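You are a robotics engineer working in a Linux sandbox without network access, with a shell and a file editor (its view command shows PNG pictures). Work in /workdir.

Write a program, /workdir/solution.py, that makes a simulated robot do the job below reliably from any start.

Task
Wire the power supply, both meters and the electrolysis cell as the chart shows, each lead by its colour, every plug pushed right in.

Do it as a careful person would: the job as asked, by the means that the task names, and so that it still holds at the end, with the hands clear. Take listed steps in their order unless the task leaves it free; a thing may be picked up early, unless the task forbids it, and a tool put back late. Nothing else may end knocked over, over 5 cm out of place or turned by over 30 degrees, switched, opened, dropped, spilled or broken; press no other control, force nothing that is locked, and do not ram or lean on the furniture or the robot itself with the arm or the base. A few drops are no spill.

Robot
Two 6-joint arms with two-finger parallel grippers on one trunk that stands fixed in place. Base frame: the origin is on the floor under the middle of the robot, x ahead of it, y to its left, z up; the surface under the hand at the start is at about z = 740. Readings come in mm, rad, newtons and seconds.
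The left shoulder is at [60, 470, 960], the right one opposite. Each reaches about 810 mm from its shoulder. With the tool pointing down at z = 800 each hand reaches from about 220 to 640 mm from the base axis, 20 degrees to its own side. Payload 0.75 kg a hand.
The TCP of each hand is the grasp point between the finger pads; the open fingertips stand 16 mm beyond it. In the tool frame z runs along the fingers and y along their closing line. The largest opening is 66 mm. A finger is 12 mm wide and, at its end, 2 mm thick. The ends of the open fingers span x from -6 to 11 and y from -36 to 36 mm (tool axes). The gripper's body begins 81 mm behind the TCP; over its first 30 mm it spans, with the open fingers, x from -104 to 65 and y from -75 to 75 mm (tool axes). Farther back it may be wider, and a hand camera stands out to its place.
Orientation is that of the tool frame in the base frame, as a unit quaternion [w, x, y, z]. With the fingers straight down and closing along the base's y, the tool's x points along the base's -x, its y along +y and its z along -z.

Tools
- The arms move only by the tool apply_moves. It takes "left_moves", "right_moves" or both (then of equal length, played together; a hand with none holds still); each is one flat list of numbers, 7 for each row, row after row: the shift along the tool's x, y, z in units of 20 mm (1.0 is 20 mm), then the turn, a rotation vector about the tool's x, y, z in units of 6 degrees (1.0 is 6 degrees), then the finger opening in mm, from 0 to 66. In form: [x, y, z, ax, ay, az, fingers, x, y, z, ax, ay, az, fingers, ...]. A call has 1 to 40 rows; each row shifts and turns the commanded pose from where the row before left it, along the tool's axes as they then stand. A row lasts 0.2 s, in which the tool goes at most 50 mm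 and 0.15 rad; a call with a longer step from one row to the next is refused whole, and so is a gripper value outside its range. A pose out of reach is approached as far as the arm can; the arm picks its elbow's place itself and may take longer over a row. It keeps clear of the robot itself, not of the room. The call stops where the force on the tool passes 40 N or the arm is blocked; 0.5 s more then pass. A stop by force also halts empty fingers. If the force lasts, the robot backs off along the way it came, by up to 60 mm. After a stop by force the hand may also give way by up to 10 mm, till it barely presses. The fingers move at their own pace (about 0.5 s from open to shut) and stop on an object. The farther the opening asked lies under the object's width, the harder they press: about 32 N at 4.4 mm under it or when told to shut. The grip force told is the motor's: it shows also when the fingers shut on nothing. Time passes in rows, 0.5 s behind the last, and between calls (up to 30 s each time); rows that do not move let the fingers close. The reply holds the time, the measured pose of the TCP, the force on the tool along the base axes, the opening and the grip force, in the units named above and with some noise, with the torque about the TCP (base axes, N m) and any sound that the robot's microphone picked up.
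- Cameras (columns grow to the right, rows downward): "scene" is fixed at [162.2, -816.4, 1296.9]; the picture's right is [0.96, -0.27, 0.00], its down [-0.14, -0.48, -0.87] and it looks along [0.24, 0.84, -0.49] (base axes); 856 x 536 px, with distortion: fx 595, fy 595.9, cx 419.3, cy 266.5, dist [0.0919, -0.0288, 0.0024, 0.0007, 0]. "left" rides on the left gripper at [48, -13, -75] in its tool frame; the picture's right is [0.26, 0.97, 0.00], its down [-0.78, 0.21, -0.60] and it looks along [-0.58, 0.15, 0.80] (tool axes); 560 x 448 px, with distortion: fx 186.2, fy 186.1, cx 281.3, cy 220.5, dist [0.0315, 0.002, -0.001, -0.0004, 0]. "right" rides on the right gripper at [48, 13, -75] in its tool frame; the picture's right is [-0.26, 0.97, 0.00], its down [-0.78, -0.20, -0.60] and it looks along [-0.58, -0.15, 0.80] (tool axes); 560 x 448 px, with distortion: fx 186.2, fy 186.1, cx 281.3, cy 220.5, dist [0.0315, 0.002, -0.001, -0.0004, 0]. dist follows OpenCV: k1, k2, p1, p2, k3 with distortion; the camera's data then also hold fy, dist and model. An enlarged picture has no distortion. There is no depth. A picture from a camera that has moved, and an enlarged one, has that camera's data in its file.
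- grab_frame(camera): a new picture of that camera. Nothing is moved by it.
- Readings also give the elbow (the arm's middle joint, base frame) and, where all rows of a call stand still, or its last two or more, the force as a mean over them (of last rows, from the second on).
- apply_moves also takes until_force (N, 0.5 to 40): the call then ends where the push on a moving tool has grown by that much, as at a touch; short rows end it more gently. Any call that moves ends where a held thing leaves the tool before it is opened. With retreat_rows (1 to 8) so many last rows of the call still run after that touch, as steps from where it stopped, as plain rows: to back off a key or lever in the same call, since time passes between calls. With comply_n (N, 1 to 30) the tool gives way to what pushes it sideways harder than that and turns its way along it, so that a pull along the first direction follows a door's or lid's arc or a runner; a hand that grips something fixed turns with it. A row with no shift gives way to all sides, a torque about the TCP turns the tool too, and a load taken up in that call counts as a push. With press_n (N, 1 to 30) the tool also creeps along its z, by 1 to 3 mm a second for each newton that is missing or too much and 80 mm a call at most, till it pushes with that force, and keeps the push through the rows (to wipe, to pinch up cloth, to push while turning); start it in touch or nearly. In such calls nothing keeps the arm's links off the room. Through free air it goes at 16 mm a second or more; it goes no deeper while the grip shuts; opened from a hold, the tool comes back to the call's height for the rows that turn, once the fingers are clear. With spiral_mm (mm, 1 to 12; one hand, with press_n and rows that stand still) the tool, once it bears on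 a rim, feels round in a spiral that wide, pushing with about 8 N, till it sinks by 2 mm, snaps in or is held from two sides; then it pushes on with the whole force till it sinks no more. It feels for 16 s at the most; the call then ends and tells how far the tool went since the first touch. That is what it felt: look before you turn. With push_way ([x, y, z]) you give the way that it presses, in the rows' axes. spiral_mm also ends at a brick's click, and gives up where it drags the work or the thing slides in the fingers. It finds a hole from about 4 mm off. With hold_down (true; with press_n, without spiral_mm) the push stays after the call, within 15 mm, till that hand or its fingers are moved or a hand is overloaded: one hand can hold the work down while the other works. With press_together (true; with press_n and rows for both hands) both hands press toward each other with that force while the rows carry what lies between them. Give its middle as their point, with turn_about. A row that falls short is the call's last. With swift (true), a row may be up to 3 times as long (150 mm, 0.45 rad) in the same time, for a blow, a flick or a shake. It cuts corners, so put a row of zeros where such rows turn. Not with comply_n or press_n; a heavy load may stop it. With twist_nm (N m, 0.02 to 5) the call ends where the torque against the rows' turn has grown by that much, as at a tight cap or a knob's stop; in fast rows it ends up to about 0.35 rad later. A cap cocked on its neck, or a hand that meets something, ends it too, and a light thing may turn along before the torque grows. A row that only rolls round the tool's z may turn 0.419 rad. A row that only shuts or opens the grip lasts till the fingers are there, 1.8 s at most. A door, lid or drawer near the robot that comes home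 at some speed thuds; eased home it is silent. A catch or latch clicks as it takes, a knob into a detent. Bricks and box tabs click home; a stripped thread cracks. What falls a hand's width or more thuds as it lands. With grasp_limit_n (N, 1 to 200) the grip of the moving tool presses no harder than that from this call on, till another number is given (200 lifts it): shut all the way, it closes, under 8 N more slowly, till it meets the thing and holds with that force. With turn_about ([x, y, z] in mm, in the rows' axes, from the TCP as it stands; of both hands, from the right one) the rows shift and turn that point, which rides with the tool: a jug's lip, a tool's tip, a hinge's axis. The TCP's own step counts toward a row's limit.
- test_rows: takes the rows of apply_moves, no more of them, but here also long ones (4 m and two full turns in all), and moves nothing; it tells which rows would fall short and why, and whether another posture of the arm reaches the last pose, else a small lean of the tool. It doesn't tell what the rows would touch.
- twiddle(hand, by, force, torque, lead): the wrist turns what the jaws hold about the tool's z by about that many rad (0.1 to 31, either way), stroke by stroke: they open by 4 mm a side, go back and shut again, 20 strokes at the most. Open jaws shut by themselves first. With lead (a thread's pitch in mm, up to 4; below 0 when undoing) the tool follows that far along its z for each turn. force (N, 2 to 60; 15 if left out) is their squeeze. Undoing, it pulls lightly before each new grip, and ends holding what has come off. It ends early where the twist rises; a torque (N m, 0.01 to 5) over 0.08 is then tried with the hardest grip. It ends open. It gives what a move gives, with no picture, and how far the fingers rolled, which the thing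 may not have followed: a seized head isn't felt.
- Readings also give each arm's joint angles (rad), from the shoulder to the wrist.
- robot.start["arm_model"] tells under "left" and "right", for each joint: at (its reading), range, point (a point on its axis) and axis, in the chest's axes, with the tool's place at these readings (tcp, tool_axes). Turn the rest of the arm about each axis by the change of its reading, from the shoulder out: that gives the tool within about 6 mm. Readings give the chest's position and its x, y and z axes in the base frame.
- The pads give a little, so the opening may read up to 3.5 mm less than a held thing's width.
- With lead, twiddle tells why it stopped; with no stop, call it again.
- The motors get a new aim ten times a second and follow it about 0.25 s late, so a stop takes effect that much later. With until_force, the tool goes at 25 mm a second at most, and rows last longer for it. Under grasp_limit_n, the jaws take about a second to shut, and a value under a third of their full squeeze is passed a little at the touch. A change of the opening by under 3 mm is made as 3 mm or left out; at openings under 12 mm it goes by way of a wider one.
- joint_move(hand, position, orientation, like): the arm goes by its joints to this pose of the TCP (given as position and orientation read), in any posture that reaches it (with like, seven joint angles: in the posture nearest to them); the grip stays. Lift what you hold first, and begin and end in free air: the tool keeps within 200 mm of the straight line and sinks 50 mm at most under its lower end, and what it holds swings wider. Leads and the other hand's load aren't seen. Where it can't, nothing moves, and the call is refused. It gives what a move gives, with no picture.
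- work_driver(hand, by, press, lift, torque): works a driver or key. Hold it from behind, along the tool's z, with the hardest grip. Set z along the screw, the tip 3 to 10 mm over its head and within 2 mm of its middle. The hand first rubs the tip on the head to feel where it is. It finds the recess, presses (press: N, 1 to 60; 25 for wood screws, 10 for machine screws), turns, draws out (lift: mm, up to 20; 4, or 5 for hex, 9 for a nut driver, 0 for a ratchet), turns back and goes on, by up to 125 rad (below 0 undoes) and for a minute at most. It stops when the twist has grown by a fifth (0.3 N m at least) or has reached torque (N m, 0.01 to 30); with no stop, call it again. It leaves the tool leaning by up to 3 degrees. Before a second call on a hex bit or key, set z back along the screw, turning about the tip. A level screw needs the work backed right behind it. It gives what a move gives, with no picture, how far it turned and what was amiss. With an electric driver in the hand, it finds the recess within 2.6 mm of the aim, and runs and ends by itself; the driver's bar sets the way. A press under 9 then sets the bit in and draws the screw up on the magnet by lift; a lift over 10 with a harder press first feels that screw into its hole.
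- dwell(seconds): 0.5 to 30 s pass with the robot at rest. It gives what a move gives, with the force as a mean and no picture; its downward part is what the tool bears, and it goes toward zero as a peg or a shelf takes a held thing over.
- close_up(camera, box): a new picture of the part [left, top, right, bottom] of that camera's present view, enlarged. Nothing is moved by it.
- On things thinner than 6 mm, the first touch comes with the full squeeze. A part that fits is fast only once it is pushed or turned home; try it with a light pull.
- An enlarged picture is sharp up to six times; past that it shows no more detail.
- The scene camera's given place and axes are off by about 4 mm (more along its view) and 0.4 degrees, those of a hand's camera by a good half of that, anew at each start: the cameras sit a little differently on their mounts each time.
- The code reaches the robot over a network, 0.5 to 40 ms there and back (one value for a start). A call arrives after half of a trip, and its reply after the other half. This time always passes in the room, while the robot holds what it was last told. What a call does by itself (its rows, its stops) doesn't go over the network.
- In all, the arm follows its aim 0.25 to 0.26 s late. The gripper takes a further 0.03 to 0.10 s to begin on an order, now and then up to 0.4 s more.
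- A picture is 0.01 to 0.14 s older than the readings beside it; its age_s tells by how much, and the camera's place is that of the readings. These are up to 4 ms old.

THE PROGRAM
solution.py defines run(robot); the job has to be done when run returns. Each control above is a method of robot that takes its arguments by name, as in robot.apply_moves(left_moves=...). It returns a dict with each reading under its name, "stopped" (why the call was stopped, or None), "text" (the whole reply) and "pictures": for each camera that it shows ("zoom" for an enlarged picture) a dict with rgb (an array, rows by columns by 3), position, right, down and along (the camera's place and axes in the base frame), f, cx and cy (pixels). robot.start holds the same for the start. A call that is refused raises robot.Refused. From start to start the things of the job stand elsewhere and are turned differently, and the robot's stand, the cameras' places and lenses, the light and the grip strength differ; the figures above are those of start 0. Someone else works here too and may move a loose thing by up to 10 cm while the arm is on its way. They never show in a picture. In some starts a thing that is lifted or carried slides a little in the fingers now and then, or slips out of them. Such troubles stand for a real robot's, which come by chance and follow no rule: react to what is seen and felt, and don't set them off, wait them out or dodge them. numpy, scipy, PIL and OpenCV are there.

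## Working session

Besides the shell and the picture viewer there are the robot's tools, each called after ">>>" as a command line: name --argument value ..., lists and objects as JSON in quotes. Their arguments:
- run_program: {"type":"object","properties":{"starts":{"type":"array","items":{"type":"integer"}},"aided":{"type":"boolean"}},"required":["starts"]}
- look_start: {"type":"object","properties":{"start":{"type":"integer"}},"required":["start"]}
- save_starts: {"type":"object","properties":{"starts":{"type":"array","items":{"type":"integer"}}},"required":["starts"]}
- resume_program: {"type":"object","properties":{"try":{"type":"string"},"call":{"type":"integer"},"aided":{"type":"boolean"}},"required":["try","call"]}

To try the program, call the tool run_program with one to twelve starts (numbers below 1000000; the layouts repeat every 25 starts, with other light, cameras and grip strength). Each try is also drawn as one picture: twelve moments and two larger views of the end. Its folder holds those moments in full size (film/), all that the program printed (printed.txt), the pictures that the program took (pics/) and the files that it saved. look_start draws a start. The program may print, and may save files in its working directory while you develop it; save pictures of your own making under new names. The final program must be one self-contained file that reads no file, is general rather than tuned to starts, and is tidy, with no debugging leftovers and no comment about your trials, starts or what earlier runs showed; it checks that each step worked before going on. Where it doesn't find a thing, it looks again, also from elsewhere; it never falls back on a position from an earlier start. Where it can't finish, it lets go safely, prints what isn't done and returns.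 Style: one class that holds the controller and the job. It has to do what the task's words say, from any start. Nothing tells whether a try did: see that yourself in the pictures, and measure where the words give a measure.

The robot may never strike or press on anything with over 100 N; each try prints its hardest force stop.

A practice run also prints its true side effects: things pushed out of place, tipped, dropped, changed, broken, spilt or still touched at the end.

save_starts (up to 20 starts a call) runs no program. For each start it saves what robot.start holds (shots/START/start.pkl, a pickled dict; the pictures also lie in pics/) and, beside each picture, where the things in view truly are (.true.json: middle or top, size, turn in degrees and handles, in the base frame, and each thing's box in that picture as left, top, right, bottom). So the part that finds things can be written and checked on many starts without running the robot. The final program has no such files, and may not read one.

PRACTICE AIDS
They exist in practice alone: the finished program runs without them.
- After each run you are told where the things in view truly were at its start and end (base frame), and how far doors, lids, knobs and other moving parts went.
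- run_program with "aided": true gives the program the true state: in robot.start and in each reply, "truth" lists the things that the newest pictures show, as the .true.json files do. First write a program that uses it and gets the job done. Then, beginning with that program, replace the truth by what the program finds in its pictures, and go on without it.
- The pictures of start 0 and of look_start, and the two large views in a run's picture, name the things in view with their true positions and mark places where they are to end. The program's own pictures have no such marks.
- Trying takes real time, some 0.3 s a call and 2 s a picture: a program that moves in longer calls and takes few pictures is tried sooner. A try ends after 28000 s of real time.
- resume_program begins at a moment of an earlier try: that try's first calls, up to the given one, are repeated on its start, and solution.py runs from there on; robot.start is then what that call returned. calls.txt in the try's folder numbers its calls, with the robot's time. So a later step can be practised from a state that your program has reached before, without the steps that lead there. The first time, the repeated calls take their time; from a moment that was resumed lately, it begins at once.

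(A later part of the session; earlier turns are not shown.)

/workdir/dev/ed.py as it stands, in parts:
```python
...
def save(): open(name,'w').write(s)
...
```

View /workdir/v/m.png

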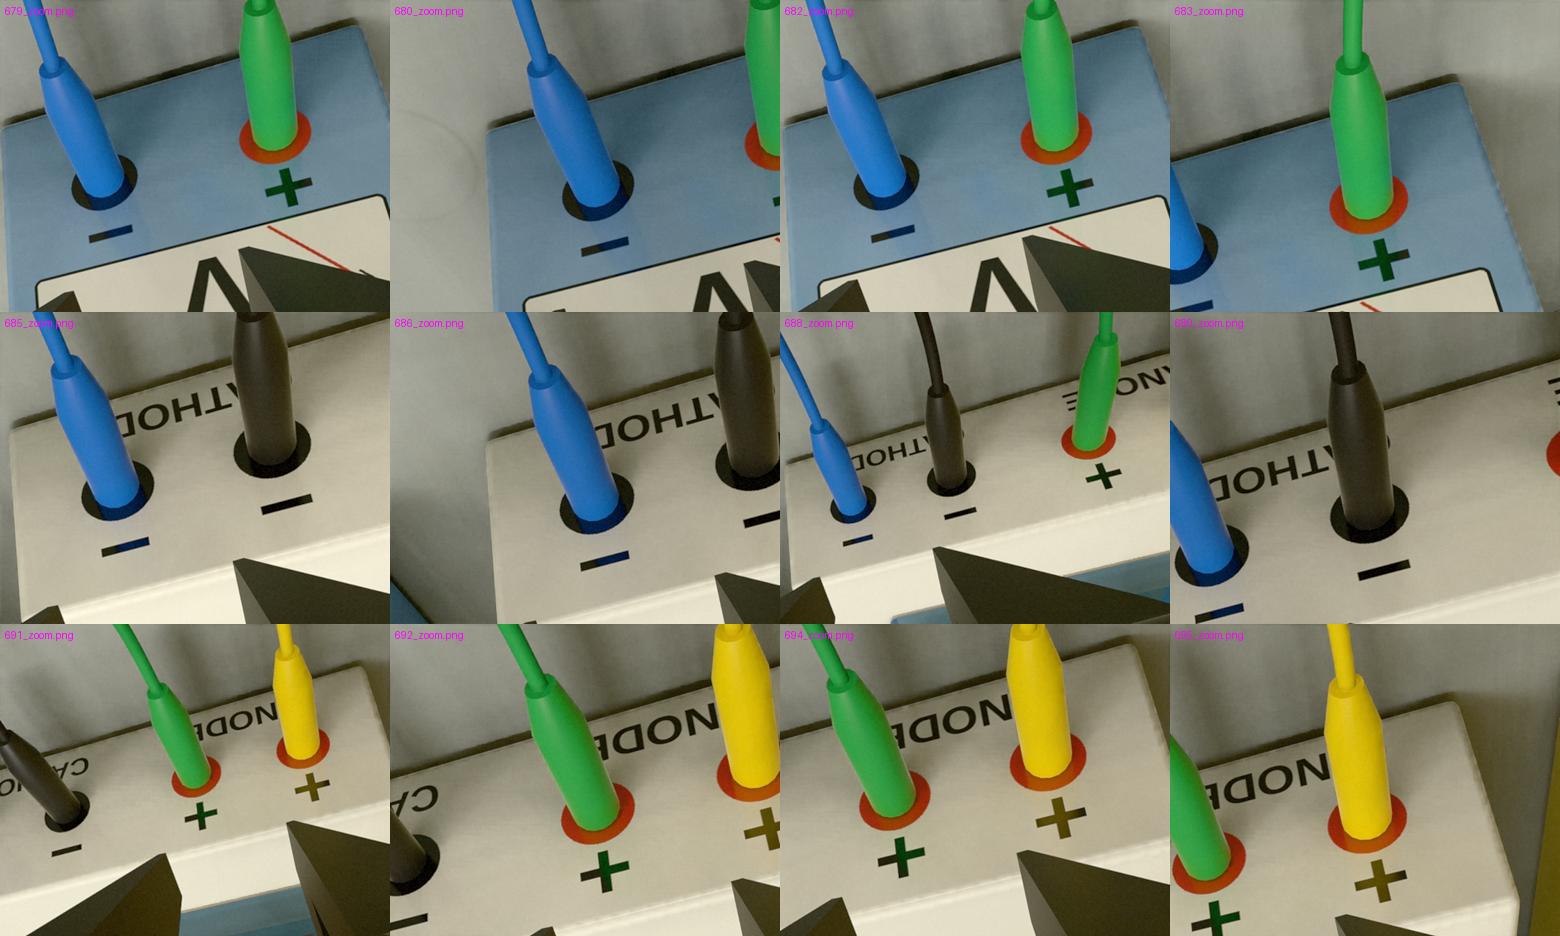

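>>> run_program --starts '[535,536,537,538,539,540,541,542,544,545,546,547]'

```text
start 535: the program ran to its end; ended at 956 s after 734 calls; force stops 0; side effects: none; picture: runs/042_start535/film.png
truly, at the start (base frame, mm): red lead middle [367.0, 324.0, 743.0]; red plug middle [465.0, 370.0, 746.0], turned -92.0 degrees; red plug middle [461.0, 270.0, 746.0], turned -92.0 degrees; yellow lead middle [356.0, 67.0, 744.0]; yellow plug middle [443.0, 136.0, 746.0], turned -80.0 degrees; yellow plug middle [456.0, 39.0, 746.0], turned -74.0 degrees; black lead middle [272.0, 14.0, 739.0]; black plug middle [450.0, 183.0, 746.0], turned -99.0 degrees; black plug middle [387.0, -201.0, 746.0], turned -99.0 degrees; green lead middle [351.0, -38.0, 745.0]; green plug middle [464.0, -16.0, 746.0], turned -106.0 degrees; green plug middle [429.0, -120.0, 746.0], turned -106.0 degrees; blue lead middle [355.0, -293.0, 743.0]; blue plug middle [460.0, -269.0, 746.0], turned -105.0 degrees; blue plug middle [435.0, -366.0, 746.0], turned -105.0 degrees; ammeter middle [580.0, 78.0, 801.0], turned -91.0 degrees
truly, at the end (base frame, mm): red lead middle [430.0, 170.0, 758.0]; red plug middle [520.0, 236.0, 775.0], turned -88.0 degrees; red plug middle [525.0, 109.0, 775.0], turned -90.0 degrees; yellow lead middle [431.0, 7.0, 757.0]; yellow plug middle [525.0, 61.0, 775.0], turned -90.0 degrees; yellow plug middle [525.0, -37.0, 775.0], turned -90.0 degrees; black lead middle [395.0, 28.0, 751.0]; black plug middle [519.0, 280.0, 775.0], turned -88.0 degrees; black plug middle [525.0, -129.0, 775.0], turned -90.0 degrees; green lead middle [435.0, -180.0, 760.0]; green plug middle [525.0, -77.0, 775.0], turned -90.0 degrees; green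 plug middle [525.0, -261.0, 775.0], turned -90.0 degrees; blue lead middle [438.0, -217.0, 764.0]; blue plug middle [525.0, -169.0, 775.0], turned -90.0 degrees; blue plug middle [525.0, -309.0, 775.0], turned -90.0 degrees; voltmeter middle [596.0, -285.0, 801.0], turned -90.0 degrees

start 536: the program ran to its end; ended at 899 s after 706 calls; force stops 0; side effects: none; picture: runs/042_start536/film.png
truly, at the start (base frame, mm): red lead middle [367.0, 287.0, 743.0]; red plug middle [423.0, 380.0, 746.0], turned -58.0 degrees; red plug middle [475.0, 295.0, 746.0], turned -58.0 degrees; yellow lead middle [387.0, 69.0, 743.0]; yellow plug middle [437.0, 162.0, 746.0], turned -55.0 degrees; yellow plug middle [497.0, 84.0, 746.0], turned -58.0 degrees; black lead middle [353.0, 27.0, 742.0]; black plug middle [514.0, 213.0, 746.0], turned -93.0 degrees; black plug middle [486.0, -176.0, 746.0], turned -93.0 degrees; green lead middle [377.0, -37.0, 743.0]; green plug middle [480.0, 12.0, 746.0], turned -91.0 degrees; green plug middle [475.0, -94.0, 746.0], turned -94.0 degrees; blue lead middle [327.0, -210.0, 744.0]; blue plug middle [411.0, -145.0, 746.0], turned -83.0 degrees; blue plug middle [432.0, -245.0, 746.0], turned -80.0 degrees; ammeter middle [627.0, 146.0, 801.0], turned -89.0 degrees
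truly, at the end (base frame, mm): red lead middle [471.0, 228.0, 758.0]; red plug middle [554.0, 291.0, 775.0], turned -89.0 degrees; red plug middle [575.0, 177.0, 775.0], turned -90.0 degrees; yellow lead middle [481.0, 71.0, 759.0]; yellow plug middle [575.0, 129.0, 775.0], turned -90.0 degrees; yellow plug middle [575.0, 15.0, 775.0], turned -90.0 degrees; black lead middle [438.0, 85.0, 751.0]; black plug middle [554.0, 335.0, 775.0], turned -89.0 degrees; black plug middle [575.0, -77.0, 775.0], turned -89.0 degrees; green lead middle [483.0, -111.0, 757.0]; green plug middle [575.0, -25.0, 775.0], turned -90.0 degrees; green plug middle [575.0, -201.0, 775.0], turned -90.0 degrees; blue lead middle [483.0, -172.0, 762.0]; blue plug middle [575.0, -117.0, 775.0], turned -90.0 degrees; blue plug middle [575.0, -249.0, 775.0], turned -90.0 degrees; power supply middle [625.0, 314.0, 796.0], turned -89.0 degrees

start 537: the program ran to its end; ended at 836 s after 696 calls; force stops 0; side effects: none; picture: runs/042_start537/film.png
truly, at the start (base frame, mm): red lead middle [361.0, 329.0, 743.0]; red plug middle [470.0, 327.0, 746.0], turned -119.0 degrees; red plug middle [422.0, 239.0, 746.0], turned -119.0 degrees; yellow lead middle [353.0, 12.0, 743.0]; yellow plug middle [404.0, 108.0, 746.0], turned -55.0 degrees; yellow plug middle [461.0, 26.0, 746.0], turned -55.0 degrees; black lead middle [278.0, 4.0, 741.0]; black plug middle [466.0, 159.0, 746.0], turned -103.0 degrees; black plug middle [377.0, -220.0, 746.0], turned -104.0 degrees; green lead middle [326.0, -120.0, 743.0]; green plug middle [415.0, -47.0, 746.0], turned -80.0 degrees; green plug middle [435.0, -156.0, 746.0], turned -80.0 degrees; blue lead middle [369.0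, -246.0, 743.0]; blue plug middle [466.0, -197.0, 746.0], turned -91.0 degrees; blue plug middle [465.0, -297.0, 746.0], turned -91.0 degrees; ammeter middle [580.0, 94.0, 801.0], turned -90.0 degrees
truly, at the end (base frame, mm): red lead middle [426.0, 186.0, 763.0]; red plug middle [516.0, 238.0, 775.0], turned -85.0 degrees; red plug middle [525.0, 126.0, 775.0], turned -90.0 degrees; yellow lead middle [431.0, 20.0, 758.0]; yellow plug middle [525.0, 78.0, 775.0], turned -90.0 degrees; yellow plug middle [525.0, -37.0, 775.0], turned -90.0 degrees; black lead middle [378.0, 34.0, 753.0]; black plug middle [512.0, 282.0, 775.0], turned -84.0 degrees; black plug middle [525.0, -129.0, 775.0], turned -90.0 degrees; green lead middle [433.0, -170.0, 760.0]; green plug middle [525.0, -77.0, 775.0], turned -90.0 degrees; green plug middle [525.0, -265.0, 775.0], turned -90.0 degrees; blue lead middle [434.0, -240.0, 758.0]; blue plug middle [525.0, -169.0, 775.0], turned -90.0 degrees; blue plug middle [525.0, -313.0, 775.0], turned -90.0 degrees; voltmeter middle [596.0, -289.0, 801.0], turned -90.0 degrees

start 538: the program ran to its end; ended at 873 s after 696 calls; force stops 0; side effects: none; picture: runs/042_start538/film.png
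truly, at the start (base frame, mm): red lead middle [304.0, 359.0, 743.0]; red plug middle [401.0, 407.0, 746.0], turned -91.0 degrees; red plug middle [399.0, 307.0, 746.0], turned -91.0 degrees; yellow lead middle [306.0, 109.0, 744.0]; yellow plug middle [393.0, 179.0, 746.0], turned -75.0 degrees; yellow plug middle [402.0, 99.0, 746.0], turned -64.0 degrees; black lead middle [296.0, 59.0, 742.0]; black plug middle [435.0, 260.0, 746.0], turned -87.0 degrees; black plug middle [454.0, -129.0, 746.0], turned -87.0 degrees; green lead middle [350.0, 2.0, 743.0]; green plug middle [460.0, 34.0, 746.0], turned -102.0 degrees; green plug middle [437.0, -73.0, 746.0], turned -102.0 degrees; blue lead middle [335.0, -265.0, 743.0]; blue plug middle [404.0, -181.0, 746.0], turned -67.0 degrees; blue plug middle [443.0, -274.0, 746.0], turned -67.0 degrees; power supply middle [581.0, 345.0, 796.0], turned -88.0 degrees
truly, at the end (base frame, mm): red lead middle [426.0, 254.0, 759.0]; red plug middle [513.0, 325.0, 775.0], turned -90.0 degrees; red plug middle [525.0, 194.0, 775.0], turned -90.0 degrees; yellow lead middle [430.0, 101.0, 758.0]; yellow plug middle [525.0, 146.0, 775.0], turned -90.0 degrees; yellow plug middle [525.0, 57.0, 775.0], turned -90.0 degrees; black lead middle [391.0, 162.0, 751.0]; black plug middle [513.0, 369.0, 775.0], turned -90.0 degrees; black plug middle [525.0, -35.0, 775.0], turned -90.0 degrees; green lead middle [436.0, -81.0, 757.0]; green plug middle [525.0, 17.0, 775.0], turned -90.0 degrees; green plug middle [525.0, -180.0, 775.0], turned -90.0 degrees; blue lead middle [434.0, -151.0, 759.0]; blue plug middle [525.0, -75.0, 775.0], turned -90.0 degrees; blue plug middle [525.0, -228.0, 775.0], turned -90.0 degrees; power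 supply middle [584.0, 347.0, 796.0], turned -90.0 degrees
A step failed: the red plug can't be taken as planned.

start 539: the program ran to its end; ended at 812 s after 657 calls; force stops 0; side effects: none; picture: runs/042_start539/film.png
truly, at the start (base frame, mm): red lead middle [352.0, 264.0, 743.0]; red plug middle [436.0, 332.0, 746.0], turned -78.0 degrees; red plug middle [456.0, 234.0, 746.0], turned -78.0 degrees; yellow lead middle [362.0, 15.0, 743.0]; yellow plug middle [442.0, 88.0, 746.0], turned -75.0 degrees; yellow plug middle [468.0, -9.0, 746.0], turned -75.0 degrees; black lead middle [280.0, -28.0, 742.0]; black plug middle [414.0, 177.0, 746.0], turned -86.0 degrees; black plug middle [441.0, -212.0, 746.0], turned -86.0 degrees; green lead middle [350.0, -129.0, 743.0]; green plug middle [450.0, -73.0, 746.0], turned -89.0 degrees; green plug middle [452.0, -183.0, 746.0], turned -89.0 degrees; blue lead middle [367.0, -330.0, 743.0]; blue plug middle [459.0, -273.0, 746.0], turned -86.0 degrees; blue plug middle [466.0, -373.0, 746.0], turned -86.0 degrees; ammeter middle [577.0, 89.0, 801.0], turned -84.0 degrees
truly, at the end (base frame, mm): red lead middle [426.0, 168.0, 760.0]; red plug middle [516.0, 226.0, 775.0], turned -90.0 degrees; red plug middle [525.0, 122.0, 775.0], turned -90.0 degrees; yellow lead middle [431.0, 19.0, 759.0]; yellow plug middle [525.0, 74.0, 775.0], turned -90.0 degrees; yellow plug middle [525.0, -35.0, 775.0], turned -90.0 degrees; black lead middle [389.0, 49.0, 751.0]; black plug middle [515.0, 270.0, 775.0], turned -89.0 degrees; black plug middle [525.0, -127.0, 775.0], turned -90.0 degrees; green lead middle [435.0, -171.0, 757.0]; green plug middle [525.0, -75.0, 775.0], turned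 -90.0 degrees; green plug middle [525.0, -268.0, 775.0], turned -90.0 degrees; blue lead middle [434.0, -241.0, 758.0]; blue plug middle [525.0, -167.0, 775.0], turned -90.0 degrees; blue plug middle [525.0, -316.0, 775.0], turned -90.0 degrees; voltmeter middle [596.0, -292.0, 801.0], turned -90.0 degrees

start 540: the program ran to its end; ended at 845 s after 668 calls; force stops 0; side effects: none; picture: runs/042_start540/film.png
truly, at the start (base frame, mm): red lead middle [294.0, 439.0, 743.0]; red plug middle [402.0, 457.0, 746.0], turned -108.0 degrees; red plug middle [371.0, 362.0, 746.0], turned -108.0 degrees; yellow lead middle [289.0, 217.0, 745.0]; yellow plug middle [390.0, 255.0, 746.0], turned -96.0 degrees; yellow plug middle [379.0, 156.0, 746.0], turned -98.0 degrees; black lead middle [294.0, 121.0, 742.0]; black plug middle [441.0, 316.0, 746.0], turned -89.0 degrees; black plug middle [444.0, -74.0, 746.0], turned -90.0 degrees; green lead middle [329.0, 66.0, 743.0]; green plug middle [443.0, 80.0, 746.0], turned -112.0 degrees; green plug middle [402.0, -22.0, 746.0], turned -112.0 degrees; blue lead middle [351.0, -166.0, 743.0]; blue plug middle [459.0, -152.0, 746.0], turned -110.0 degrees; blue plug middle [425.0, -246.0, 746.0], turned -110.0 degrees; electrolysis cell middle [576.0, 46.0, 814.0], turned -87.0 degrees
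truly, at the end (base frame, mm): red lead middle [427.0, 333.0, 765.0]; red plug middle [514.0, 382.0, 775.0], turned -88.0 degrees; red plug middle [525.0, 264.0, 775.0], turned -90.0 degrees; yellow lead middle [431.0, 166.0, 758.0]; yellow plug middle [525.0, 216.0, 775.0], turned -90.0 degrees; yellow plug middle [525.0, 116.0, 775.0], turned -90.0 degrees; black lead middle [378.0, 184.0, 751.0]; black plug middle [512.0, 426.0, 775.0], turned -87.0 degrees; black plug middle [525.0, 24.0, 775.0], turned -90.0 degrees; green lead middle [436.0, -21.0, 757.0]; green plug middle [525.0, 76.0, 775.0], turned -90.0 degrees; green plug middle [525.0, -119.0, 775.0], turned -90.0 degrees; blue lead middle [434.0, -90.0, 759.0]; blue plug middle [525.0, -16.0, 775.0], turned -90.0 degrees; blue plug middle [525.0, -167.0, 775.0], turned -90.0 degrees; power supply middle [584.0, 407.0, 796.0], turned -87.0 degrees

start 541: the program ran to its end; ended at 1023 s after 782 calls; force stops 0; side effects: none; picture: runs/042_start541/film.png
truly, at the start (base frame, mm): red lead middle [318.0, 263.0, 743.0]; red plug middle [413.0, 316.0, 746.0], turned -88.0 degrees; red plug middle [417.0, 216.0, 746.0], turned -88.0 degrees; yellow lead middle [300.0, 40.0, 743.0]; yellow plug middle [397.0, 90.0, 746.0], turned -90.0 degrees; yellow plug middle [396.0, -10.0, 746.0], turned -90.0 degrees; black lead middle [258.0, -63.0, 742.0]; black plug middle [412.0, 128.0, 746.0], turned -92.0 degrees; black plug middle [401.0, -262.0, 746.0], turned -92.0 degrees; green lead middle [296.0, -116.0, 743.0]; green plug middle [391.0, -52.0, 746.0], turned -85.0 degrees; green plug middle [401.0, -162.0, 746.0], turned -85.0 degrees; blue lead middle [298.0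, -354.0, 743.0]; blue plug middle [398.0, -311.0, 746.0], turned -94.0 degrees; blue plug middle [391.0, -411.0, 746.0], turned -94.0 degrees; voltmeter middle [534.0, -350.0, 801.0], turned -96.0 degrees
truly, at the end (base frame, mm): red lead middle [379.0, 113.0, 758.0]; red plug middle [471.0, 169.0, 775.0], turned -87.0 degrees; red plug middle [475.0, 64.0, 775.0], turned -90.0 degrees; yellow lead middle [381.0, -37.0, 758.0]; yellow plug middle [475.0, 16.0, 775.0], turned -90.0 degrees; yellow plug middle [475.0, -87.0, 775.0], turned -90.0 degrees; black lead middle [340.0, -30.0, 750.0]; black plug middle [469.0, 212.0, 775.0], turned -86.0 degrees; black plug middle [475.0, -179.0, 775.0], turned -90.0 degrees; green lead middle [385.0, -230.0, 763.0]; green plug middle [475.0, -127.0, 775.0], turned -90.0 degrees; green plug middle [475.0, -331.0, 775.0], turned -90.0 degrees; blue lead middle [387.0, -286.0, 761.0]; blue plug middle [475.0, -219.0, 775.0], turned -90.0 degrees; blue plug middle [475.0, -379.0, 775.0], turned -90.0 degrees; voltmeter middle [546.0, -355.0, 801.0], turned -90.0 degrees

start 542: the program ran to its end; ended at 957 s after 729 calls; force stops 0; side effects: none; picture: runs/042_start542/film.png
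truly, at the start (base frame, mm): red lead middle [365.0, 502.0, 743.0]; red plug middle [473.0, 515.0, 746.0], turned -111.0 degrees; red plug middle [438.0, 421.0, 746.0], turned -111.0 degrees; yellow lead middle [340.0, 268.0, 743.0]; yellow plug middle [448.0, 253.0, 746.0], turned -125.0 degrees; yellow plug middle [390.0, 172.0, 746.0], turned -126.0 degrees; black lead middle [318.0, 145.0, 742.0]; black plug middle [468.0, 339.0, 746.0], turned -91.0 degrees; black plug middle [464.0, -52.0, 746.0], turned -91.0 degrees; green lead middle [360.0, 154.0, 743.0]; green plug middle [462.0, 206.0, 746.0], turned -92.0 degrees; green plug middle [459.0, 96.0, 746.0], turned -92.0 degrees; blue lead middle [374.0, -159.0, 743.0]; blue plug middle [467.0, -104.0, 746.0], turned -87.0 degrees; blue plug middle [473.0, -204.0, 746.0], turned -87.0 degrees; ammeter middle [574.0, 242.0, 801.0], turned -91.0 degrees
truly, at the end (base frame, mm): red lead middle [427.0, 337.0, 761.0]; red plug middle [517.0, 396.0, 775.0], turned -88.0 degrees; red plug middle [525.0, 274.0, 775.0], turned -90.0 degrees; yellow lead middle [442.0, 144.0, 765.0]; yellow plug middle [525.0, 225.0, 775.0], turned -89.0 degrees; yellow plug middle [525.0, 125.0, 775.0], turned -90.0 degrees; black lead middle [394.0, 181.0, 751.0]; black plug middle [516.0, 440.0, 775.0], turned -88.0 degrees; black plug middle [525.0, 33.0, 775.0], turned -90.0 degrees; green lead middle [438.0, -7.0, 763.0]; green plug middle [525.0, 85.0, 775.0], turned -90.0 degrees; green plug middle [525.0, -118.0, 775.0], turned -91.0 degrees; blue lead middle [436.0, -74.0, 761.0]; blue plug middle [525.0, -7.0, 775.0], turned -90.0 degrees; blue plug middle [525.0, -166.0, 775.0], turned -90.0 degrees; power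 supply middle [587.0, 420.0, 796.0], turned -88.0 degrees
A step failed: the red plug can't be taken as planned.

start 544: the program ran to its end; ended at 827 s after 661 calls; force stops 0; side effects: none; picture: runs/042_start544/film.png
truly, at the start (base frame, mm): red lead middle [349.0, 314.0, 743.0]; red plug middle [444.0, 366.0, 746.0], turned -89.0 degrees; red plug middle [446.0, 266.0, 746.0], turned -89.0 degrees; yellow lead middle [308.0, 39.0, 743.0]; yellow plug middle [413.0, 65.0, 746.0], turned -103.0 degrees; yellow plug middle [390.0, -32.0, 746.0], turned -104.0 degrees; black lead middle [269.0, 15.0, 724.0]; black plug middle [418.0, 208.0, 746.0], turned -85.0 degrees; black plug middle [416.0, -177.0, 746.0], turned -95.0 degrees; green lead middle [371.0, -59.0, 743.0]; green plug middle [472.0, -5.0, 746.0], turned -91.0 degrees; green plug middle [471.0, -115.0, 746.0], turned -91.0 degrees; blue lead middle [355.0, -329.0, 743.0]; blue plug middle [433.0, -253.0, 746.0], turned -73.0 degrees; blue plug middle [462.0, -349.0, 746.0], turned -73.0 degrees; voltmeter middle [576.0, -231.0, 801.0], turned -90.0 degrees
truly, at the end (base frame, mm): red lead middle [425.0, 216.0, 759.0]; red plug middle [513.0, 284.0, 775.0], turned -85.0 degrees; red plug middle [525.0, 161.0, 775.0], turned -90.0 degrees; yellow lead middle [431.0, 64.0, 758.0]; yellow plug middle [525.0, 113.0, 775.0], turned -90.0 degrees; yellow plug middle [525.0, 13.0, 775.0], turned -90.0 degrees; black lead middle [391.0, 97.0, 751.0]; black plug middle [509.0, 328.0, 775.0], turned -85.0 degrees; black plug middle [525.0, -79.0, 775.0], turned -90.0 degrees; green lead middle [434.0, -118.0, 757.0]; green plug middle [525.0, -27.0, 775.0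], turned -90.0 degrees; green plug middle [525.0, -211.0, 775.0], turned -90.0 degrees; blue lead middle [433.0, -188.0, 758.0]; blue plug middle [525.0, -119.0, 775.0], turned -90.0 degrees; blue plug middle [525.0, -259.0, 775.0], turned -90.0 degrees; power supply middle [582.0, 311.0, 796.0], turned -85.0 degrees

start 545: the program ran to its end; ended at 887 s after 708 calls; force stops 0; side effects: none; picture: runs/042_start545/film.png
truly, at the start (base frame, mm): red lead middle [299.0, 219.0, 744.0]; red plug middle [398.0, 266.0, 746.0], turned -89.0 degrees; red plug middle [392.0, 164.0, 746.0], turned -95.0 degrees; yellow lead middle [369.0, 137.0, 743.0]; yellow plug middle [477.0, 147.0, 746.0], turned -112.0 degrees; yellow plug middle [439.0, 54.0, 746.0], turned -112.0 degrees; black lead middle [305.0, 34.0, 742.0]; black plug middle [461.0, 223.0, 746.0], turned -92.0 degrees; black plug middle [447.0, -167.0, 746.0], turned -92.0 degrees; green lead middle [362.0, -81.0, 743.0]; green plug middle [454.0, -22.0, 746.0], turned -81.0 degrees; green plug middle [470.0, -131.0, 746.0], turned -81.0 degrees; blue lead middle [261.0, -197.0, 744.0]; blue plug middle [350.0, -140.0, 746.0], turned -86.0 degrees; blue plug middle [364.0, -237.0, 746.0], turned -86.0 degrees; electrolysis cell middle [595.0, -53.0, 814.0], turned -90.0 degrees
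truly, at the end (base frame, mm): red lead middle [431.0, 225.0, 758.0]; red plug middle [522.0, 291.0, 775.0], turned -92.0 degrees; red plug middle [525.0, 154.0, 775.0], turned -90.0 degrees; yellow lead middle [431.0, 59.0, 758.0]; yellow plug middle [525.0, 107.0, 775.0], turned -90.0 degrees; yellow plug middle [525.0, 14.0, 775.0], turned -90.0 degrees; black lead middle [401.0, 80.0, 751.0]; black plug middle [523.0, 335.0, 775.0], turned -91.0 degrees; black plug middle [525.0, -79.0, 775.0], turned -90.0 degrees; green lead middle [434.0, -121.0, 765.0]; green plug middle [525.0, -27.0, 775.0], turned -90.0 degrees; green plug middle [525.0, -226.0, 775.0], turned -90.0 degrees; blue lead middle [437.0, -182.0, 762.0]; blue plug middle [524.0, -118.0, 775.0], turned -90.0 degrees; blue plug middle [525.0, -274.0, 775.0], turned -90.0 degrees; power supply middle [593.0, 311.0, 796.0], turned -92.0 degrees

start 546: the program ran to its end; ended at 926 s after 688 calls; force stops 0; side effects: none; picture: runs/042_start546/film.png
truly, at the start (base frame, mm): red lead middle [357.0, 427.0, 743.0]; red plug middle [443.0, 493.0, 746.0], turned -80.0 degrees; red plug middle [461.0, 395.0, 746.0], turned -80.0 degrees; yellow lead middle [271.0, 127.0, 745.0]; yellow plug middle [346.0, 202.0, 746.0], turned -73.0 degrees; yellow plug middle [380.0, 112.0, 746.0], turned -73.0 degrees; black lead middle [286.0, 145.0, 742.0]; black plug middle [442.0, 335.0, 746.0], turned -92.0 degrees; black plug middle [431.0, -55.0, 746.0], turned -92.0 degrees; green lead middle [382.0, 142.0, 743.0]; green plug middle [481.0, 198.0, 746.0], turned -89.0 degrees; green plug middle [483.0, 88.0, 746.0], turned -89.0 degrees; blue lead middle [299.0,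 -110.0, 743.0]; blue plug middle [407.0, -105.0, 746.0], turned -115.0 degrees; blue plug middle [365.0, -196.0, 746.0], turned -115.0 degrees; electrolysis cell middle [595.0, 47.0, 814.0], turned -90.0 degrees
truly, at the end (base frame, mm): red lead middle [431.0, 343.0, 766.0]; red plug middle [517.0, 395.0, 775.0], turned -89.0 degrees; red plug middle [525.0, 261.0, 775.0], turned -90.0 degrees; yellow lead middle [441.0, 133.0, 767.0]; yellow plug middle [525.0, 213.0, 775.0], turned -90.0 degrees; yellow plug middle [525.0, 113.0, 775.0], turned -90.0 degrees; black lead middle [375.0, 199.0, 751.0]; black plug middle [516.0, 439.0, 775.0], turned -88.0 degrees; black plug middle [525.0, 21.0, 775.0], turned -90.0 degrees; green lead middle [436.0, -12.0, 763.0]; green plug middle [525.0, 73.0, 775.0], turned -90.0 degrees; green plug middle [525.0, -120.0, 775.0], turned -90.0 degrees; blue lead middle [434.0, -93.0, 758.0]; blue plug middle [525.0, -19.0, 775.0], turned -90.0 degrees; blue plug middle [525.0, -168.0, 775.0], turned -90.0 degrees; power supply middle [587.0, 419.0, 796.0], turned -89.0 degrees

start 547: the program ran to its end; ended at 829 s after 660 calls; force stops 0; side effects: none; picture: runs/042_start547/film.png
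truly, at the start (base frame, mm): red lead middle [306.0, 307.0, 743.0]; red plug middle [381.0, 385.0, 746.0], turned -71.0 degrees; red plug middle [413.0, 290.0, 746.0], turned -71.0 degrees; yellow lead middle [328.0, 113.0, 743.0]; yellow plug middle [423.0, 165.0, 746.0], turned -89.0 degrees; yellow plug middle [426.0, 65.0, 746.0], turned -88.0 degrees; black lead middle [244.0, 38.0, 742.0]; black plug middle [401.0, 226.0, 746.0], turned -93.0 degrees; black plug middle [383.0, -164.0, 746.0], turned -93.0 degrees; green lead middle [292.0, -14.0, 743.0]; green plug middle [401.0, 20.0, 746.0], turned -101.0 degrees; green plug middle [380.0, -88.0, 746.0], turned -101.0 degrees; blue lead middle [307.0, -316.0, 743.0]; blue plug middle [376.0, -233.0, 746.0], turned -67.0 degrees; blue plug middle [416.0, -324.0, 746.0], turned -67.0 degrees; ammeter middle [545.0, 137.0, 801.0], turned -90.0 degrees
truly, at the end (base frame, mm): red lead middle [383.0, 248.0, 767.0]; red plug middle [469.0, 300.0, 775.0], turned -90.0 degrees; red plug middle [475.0, 162.0, 775.0], turned -91.0 degrees; yellow lead middle [381.0, 63.0, 758.0]; yellow plug middle [475.0, 114.0, 775.0], turned -90.0 degrees; yellow plug middle [475.0, 13.0, 775.0], turned -90.0 degrees; black lead middle [330.0, 103.0, 751.0]; black plug middle [469.0, 344.0, 775.0], turned -90.0 degrees; black plug middle [475.0, -79.0, 775.0], turned -90.0 degrees; green lead middle [381.0, -112.0, 760.0]; green plug middle [475.0, -27.0, 775.0], turned -90.0 degrees; green plug middle [475.0, -199.0, 775.0], turned -90.0 degrees; blue lead middle [382.0, -182.0, 758.0]; blue plug middle [475.0, -119.0, 775.0], turned -90.0 degrees; blue plug middle [475.0, -247.0, 775.0], turned -90.0 degrees; power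 supply middle [540.0, 322.0, 796.0], turned -90.0 degrees
```

```bash
cd /workdir && python3 - <<'E'
from PIL import Image, ImageDraw
import glob,os
ds=sorted(glob.glob('runs/042_start*'))
W=390;H=312
im=Image.new('RGB',(W*4,H*3))
for i,d in enumerate(ds):
    f=sorted(glob.glob(d+'/pics/*_zoom.png'),key=lambda f:int(os.path.basename(f).split('_')[0]))[-2]
    p=Image.open(f).convert('RGB').resize((W,H)).point(lambda v:int(255*(v/255)**0.6))
    ImageDraw.Draw(p).text((5,5),d[-3:],fill=(255,0,255))
    im.paste(p,((i%4)*W,(i//4)*H))
im.save('v/m.png')
E
cat runs/042_start*/printed.txt; cmp solution.py sol.py && cmp solution.py runs/042_start547/solution.py && cmp solution.py runs/041_start524/solution.py && echo identical; grep -nE "open\(|truth|pickle|import os|imwrite|\.save\(|TODO|debug|print\(" solution.py; python3 -m pyflakes solution.py 2>&1 | head
```

```text
A step failed: the red plug can't be taken as planned.
A step failed: the red plug can't be taken as planned.
identical
1626:            print(f"A step failed: {failure}.")
1634:                        print(f"Freeing the {arm.name} hand failed: {hitch}.")
1660:                print(f"Not done: no {colour} plug is home in socket {index + 1} of the {name}.")
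python3.13: No module named pyflakes
```

View /workdir/v/m.png

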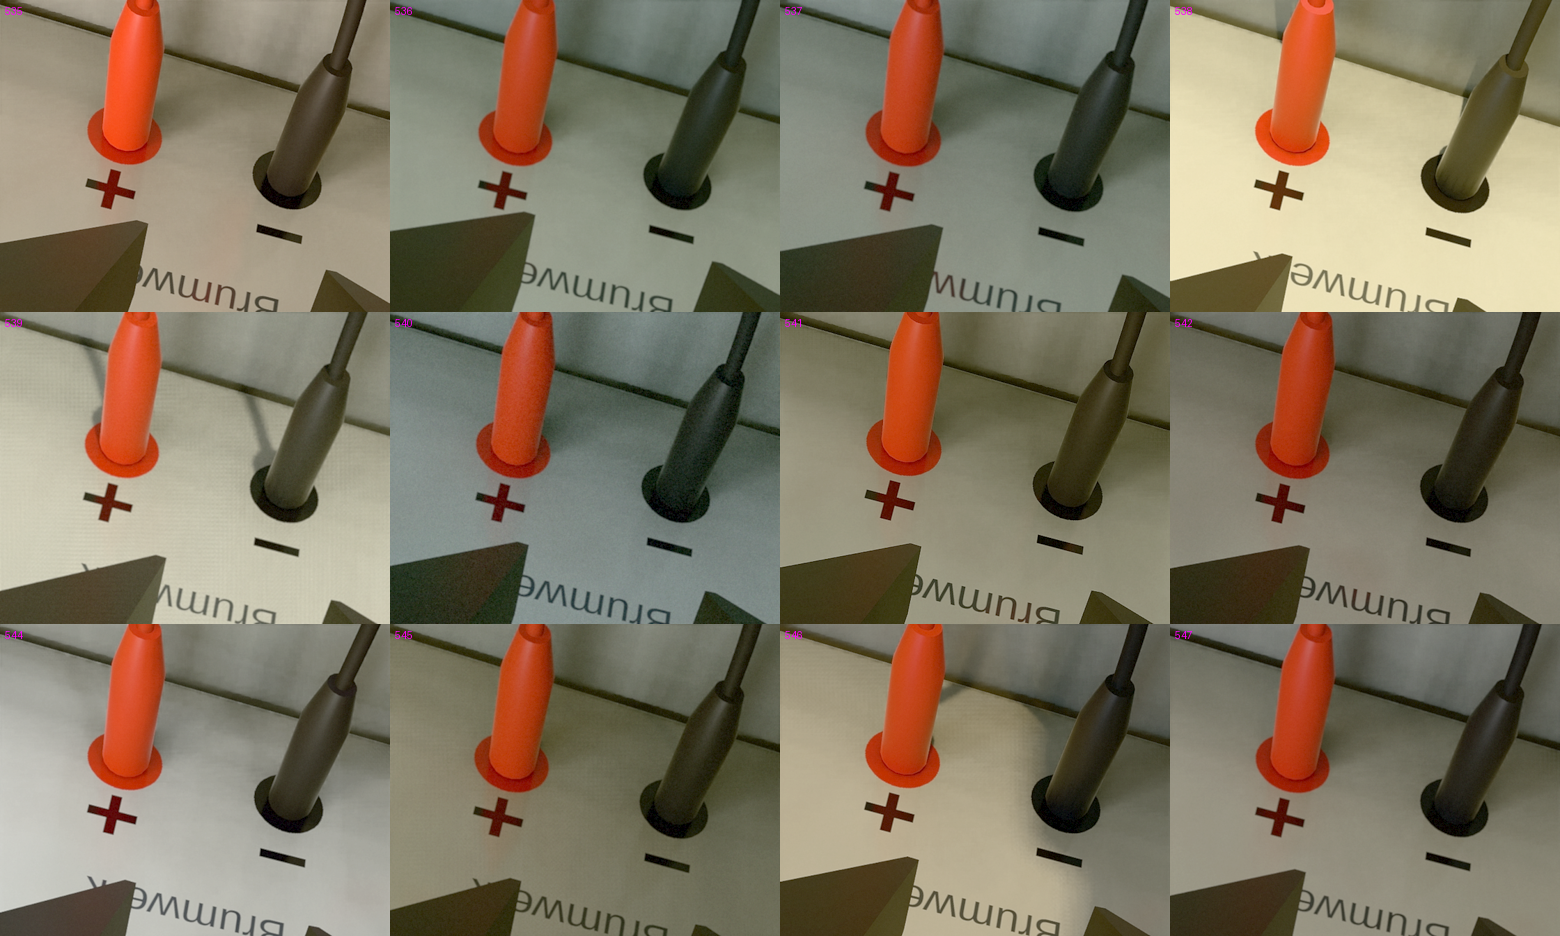

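View /workdir/runs/042_start547/film.png

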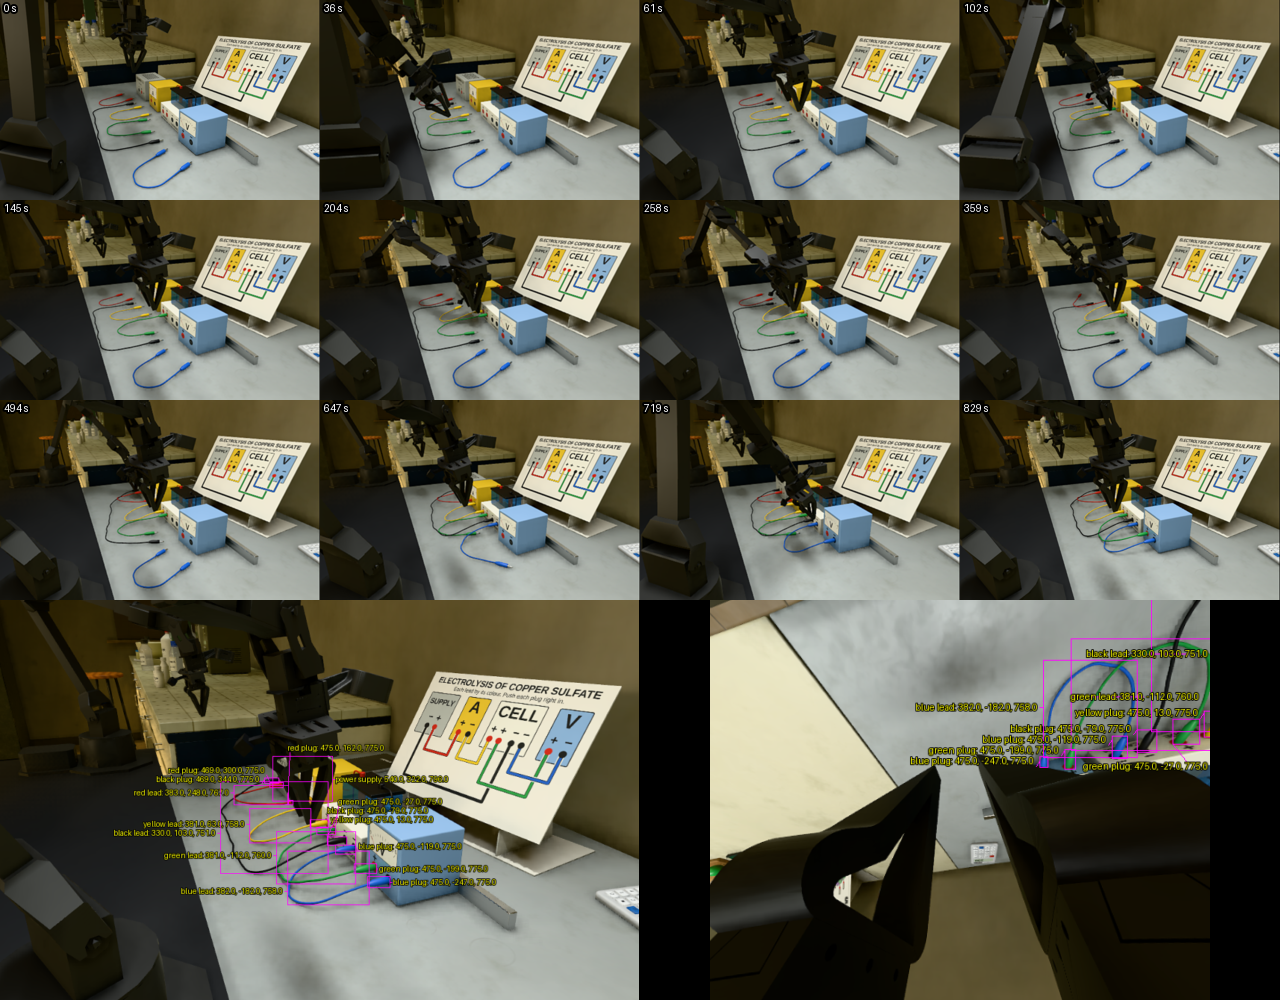

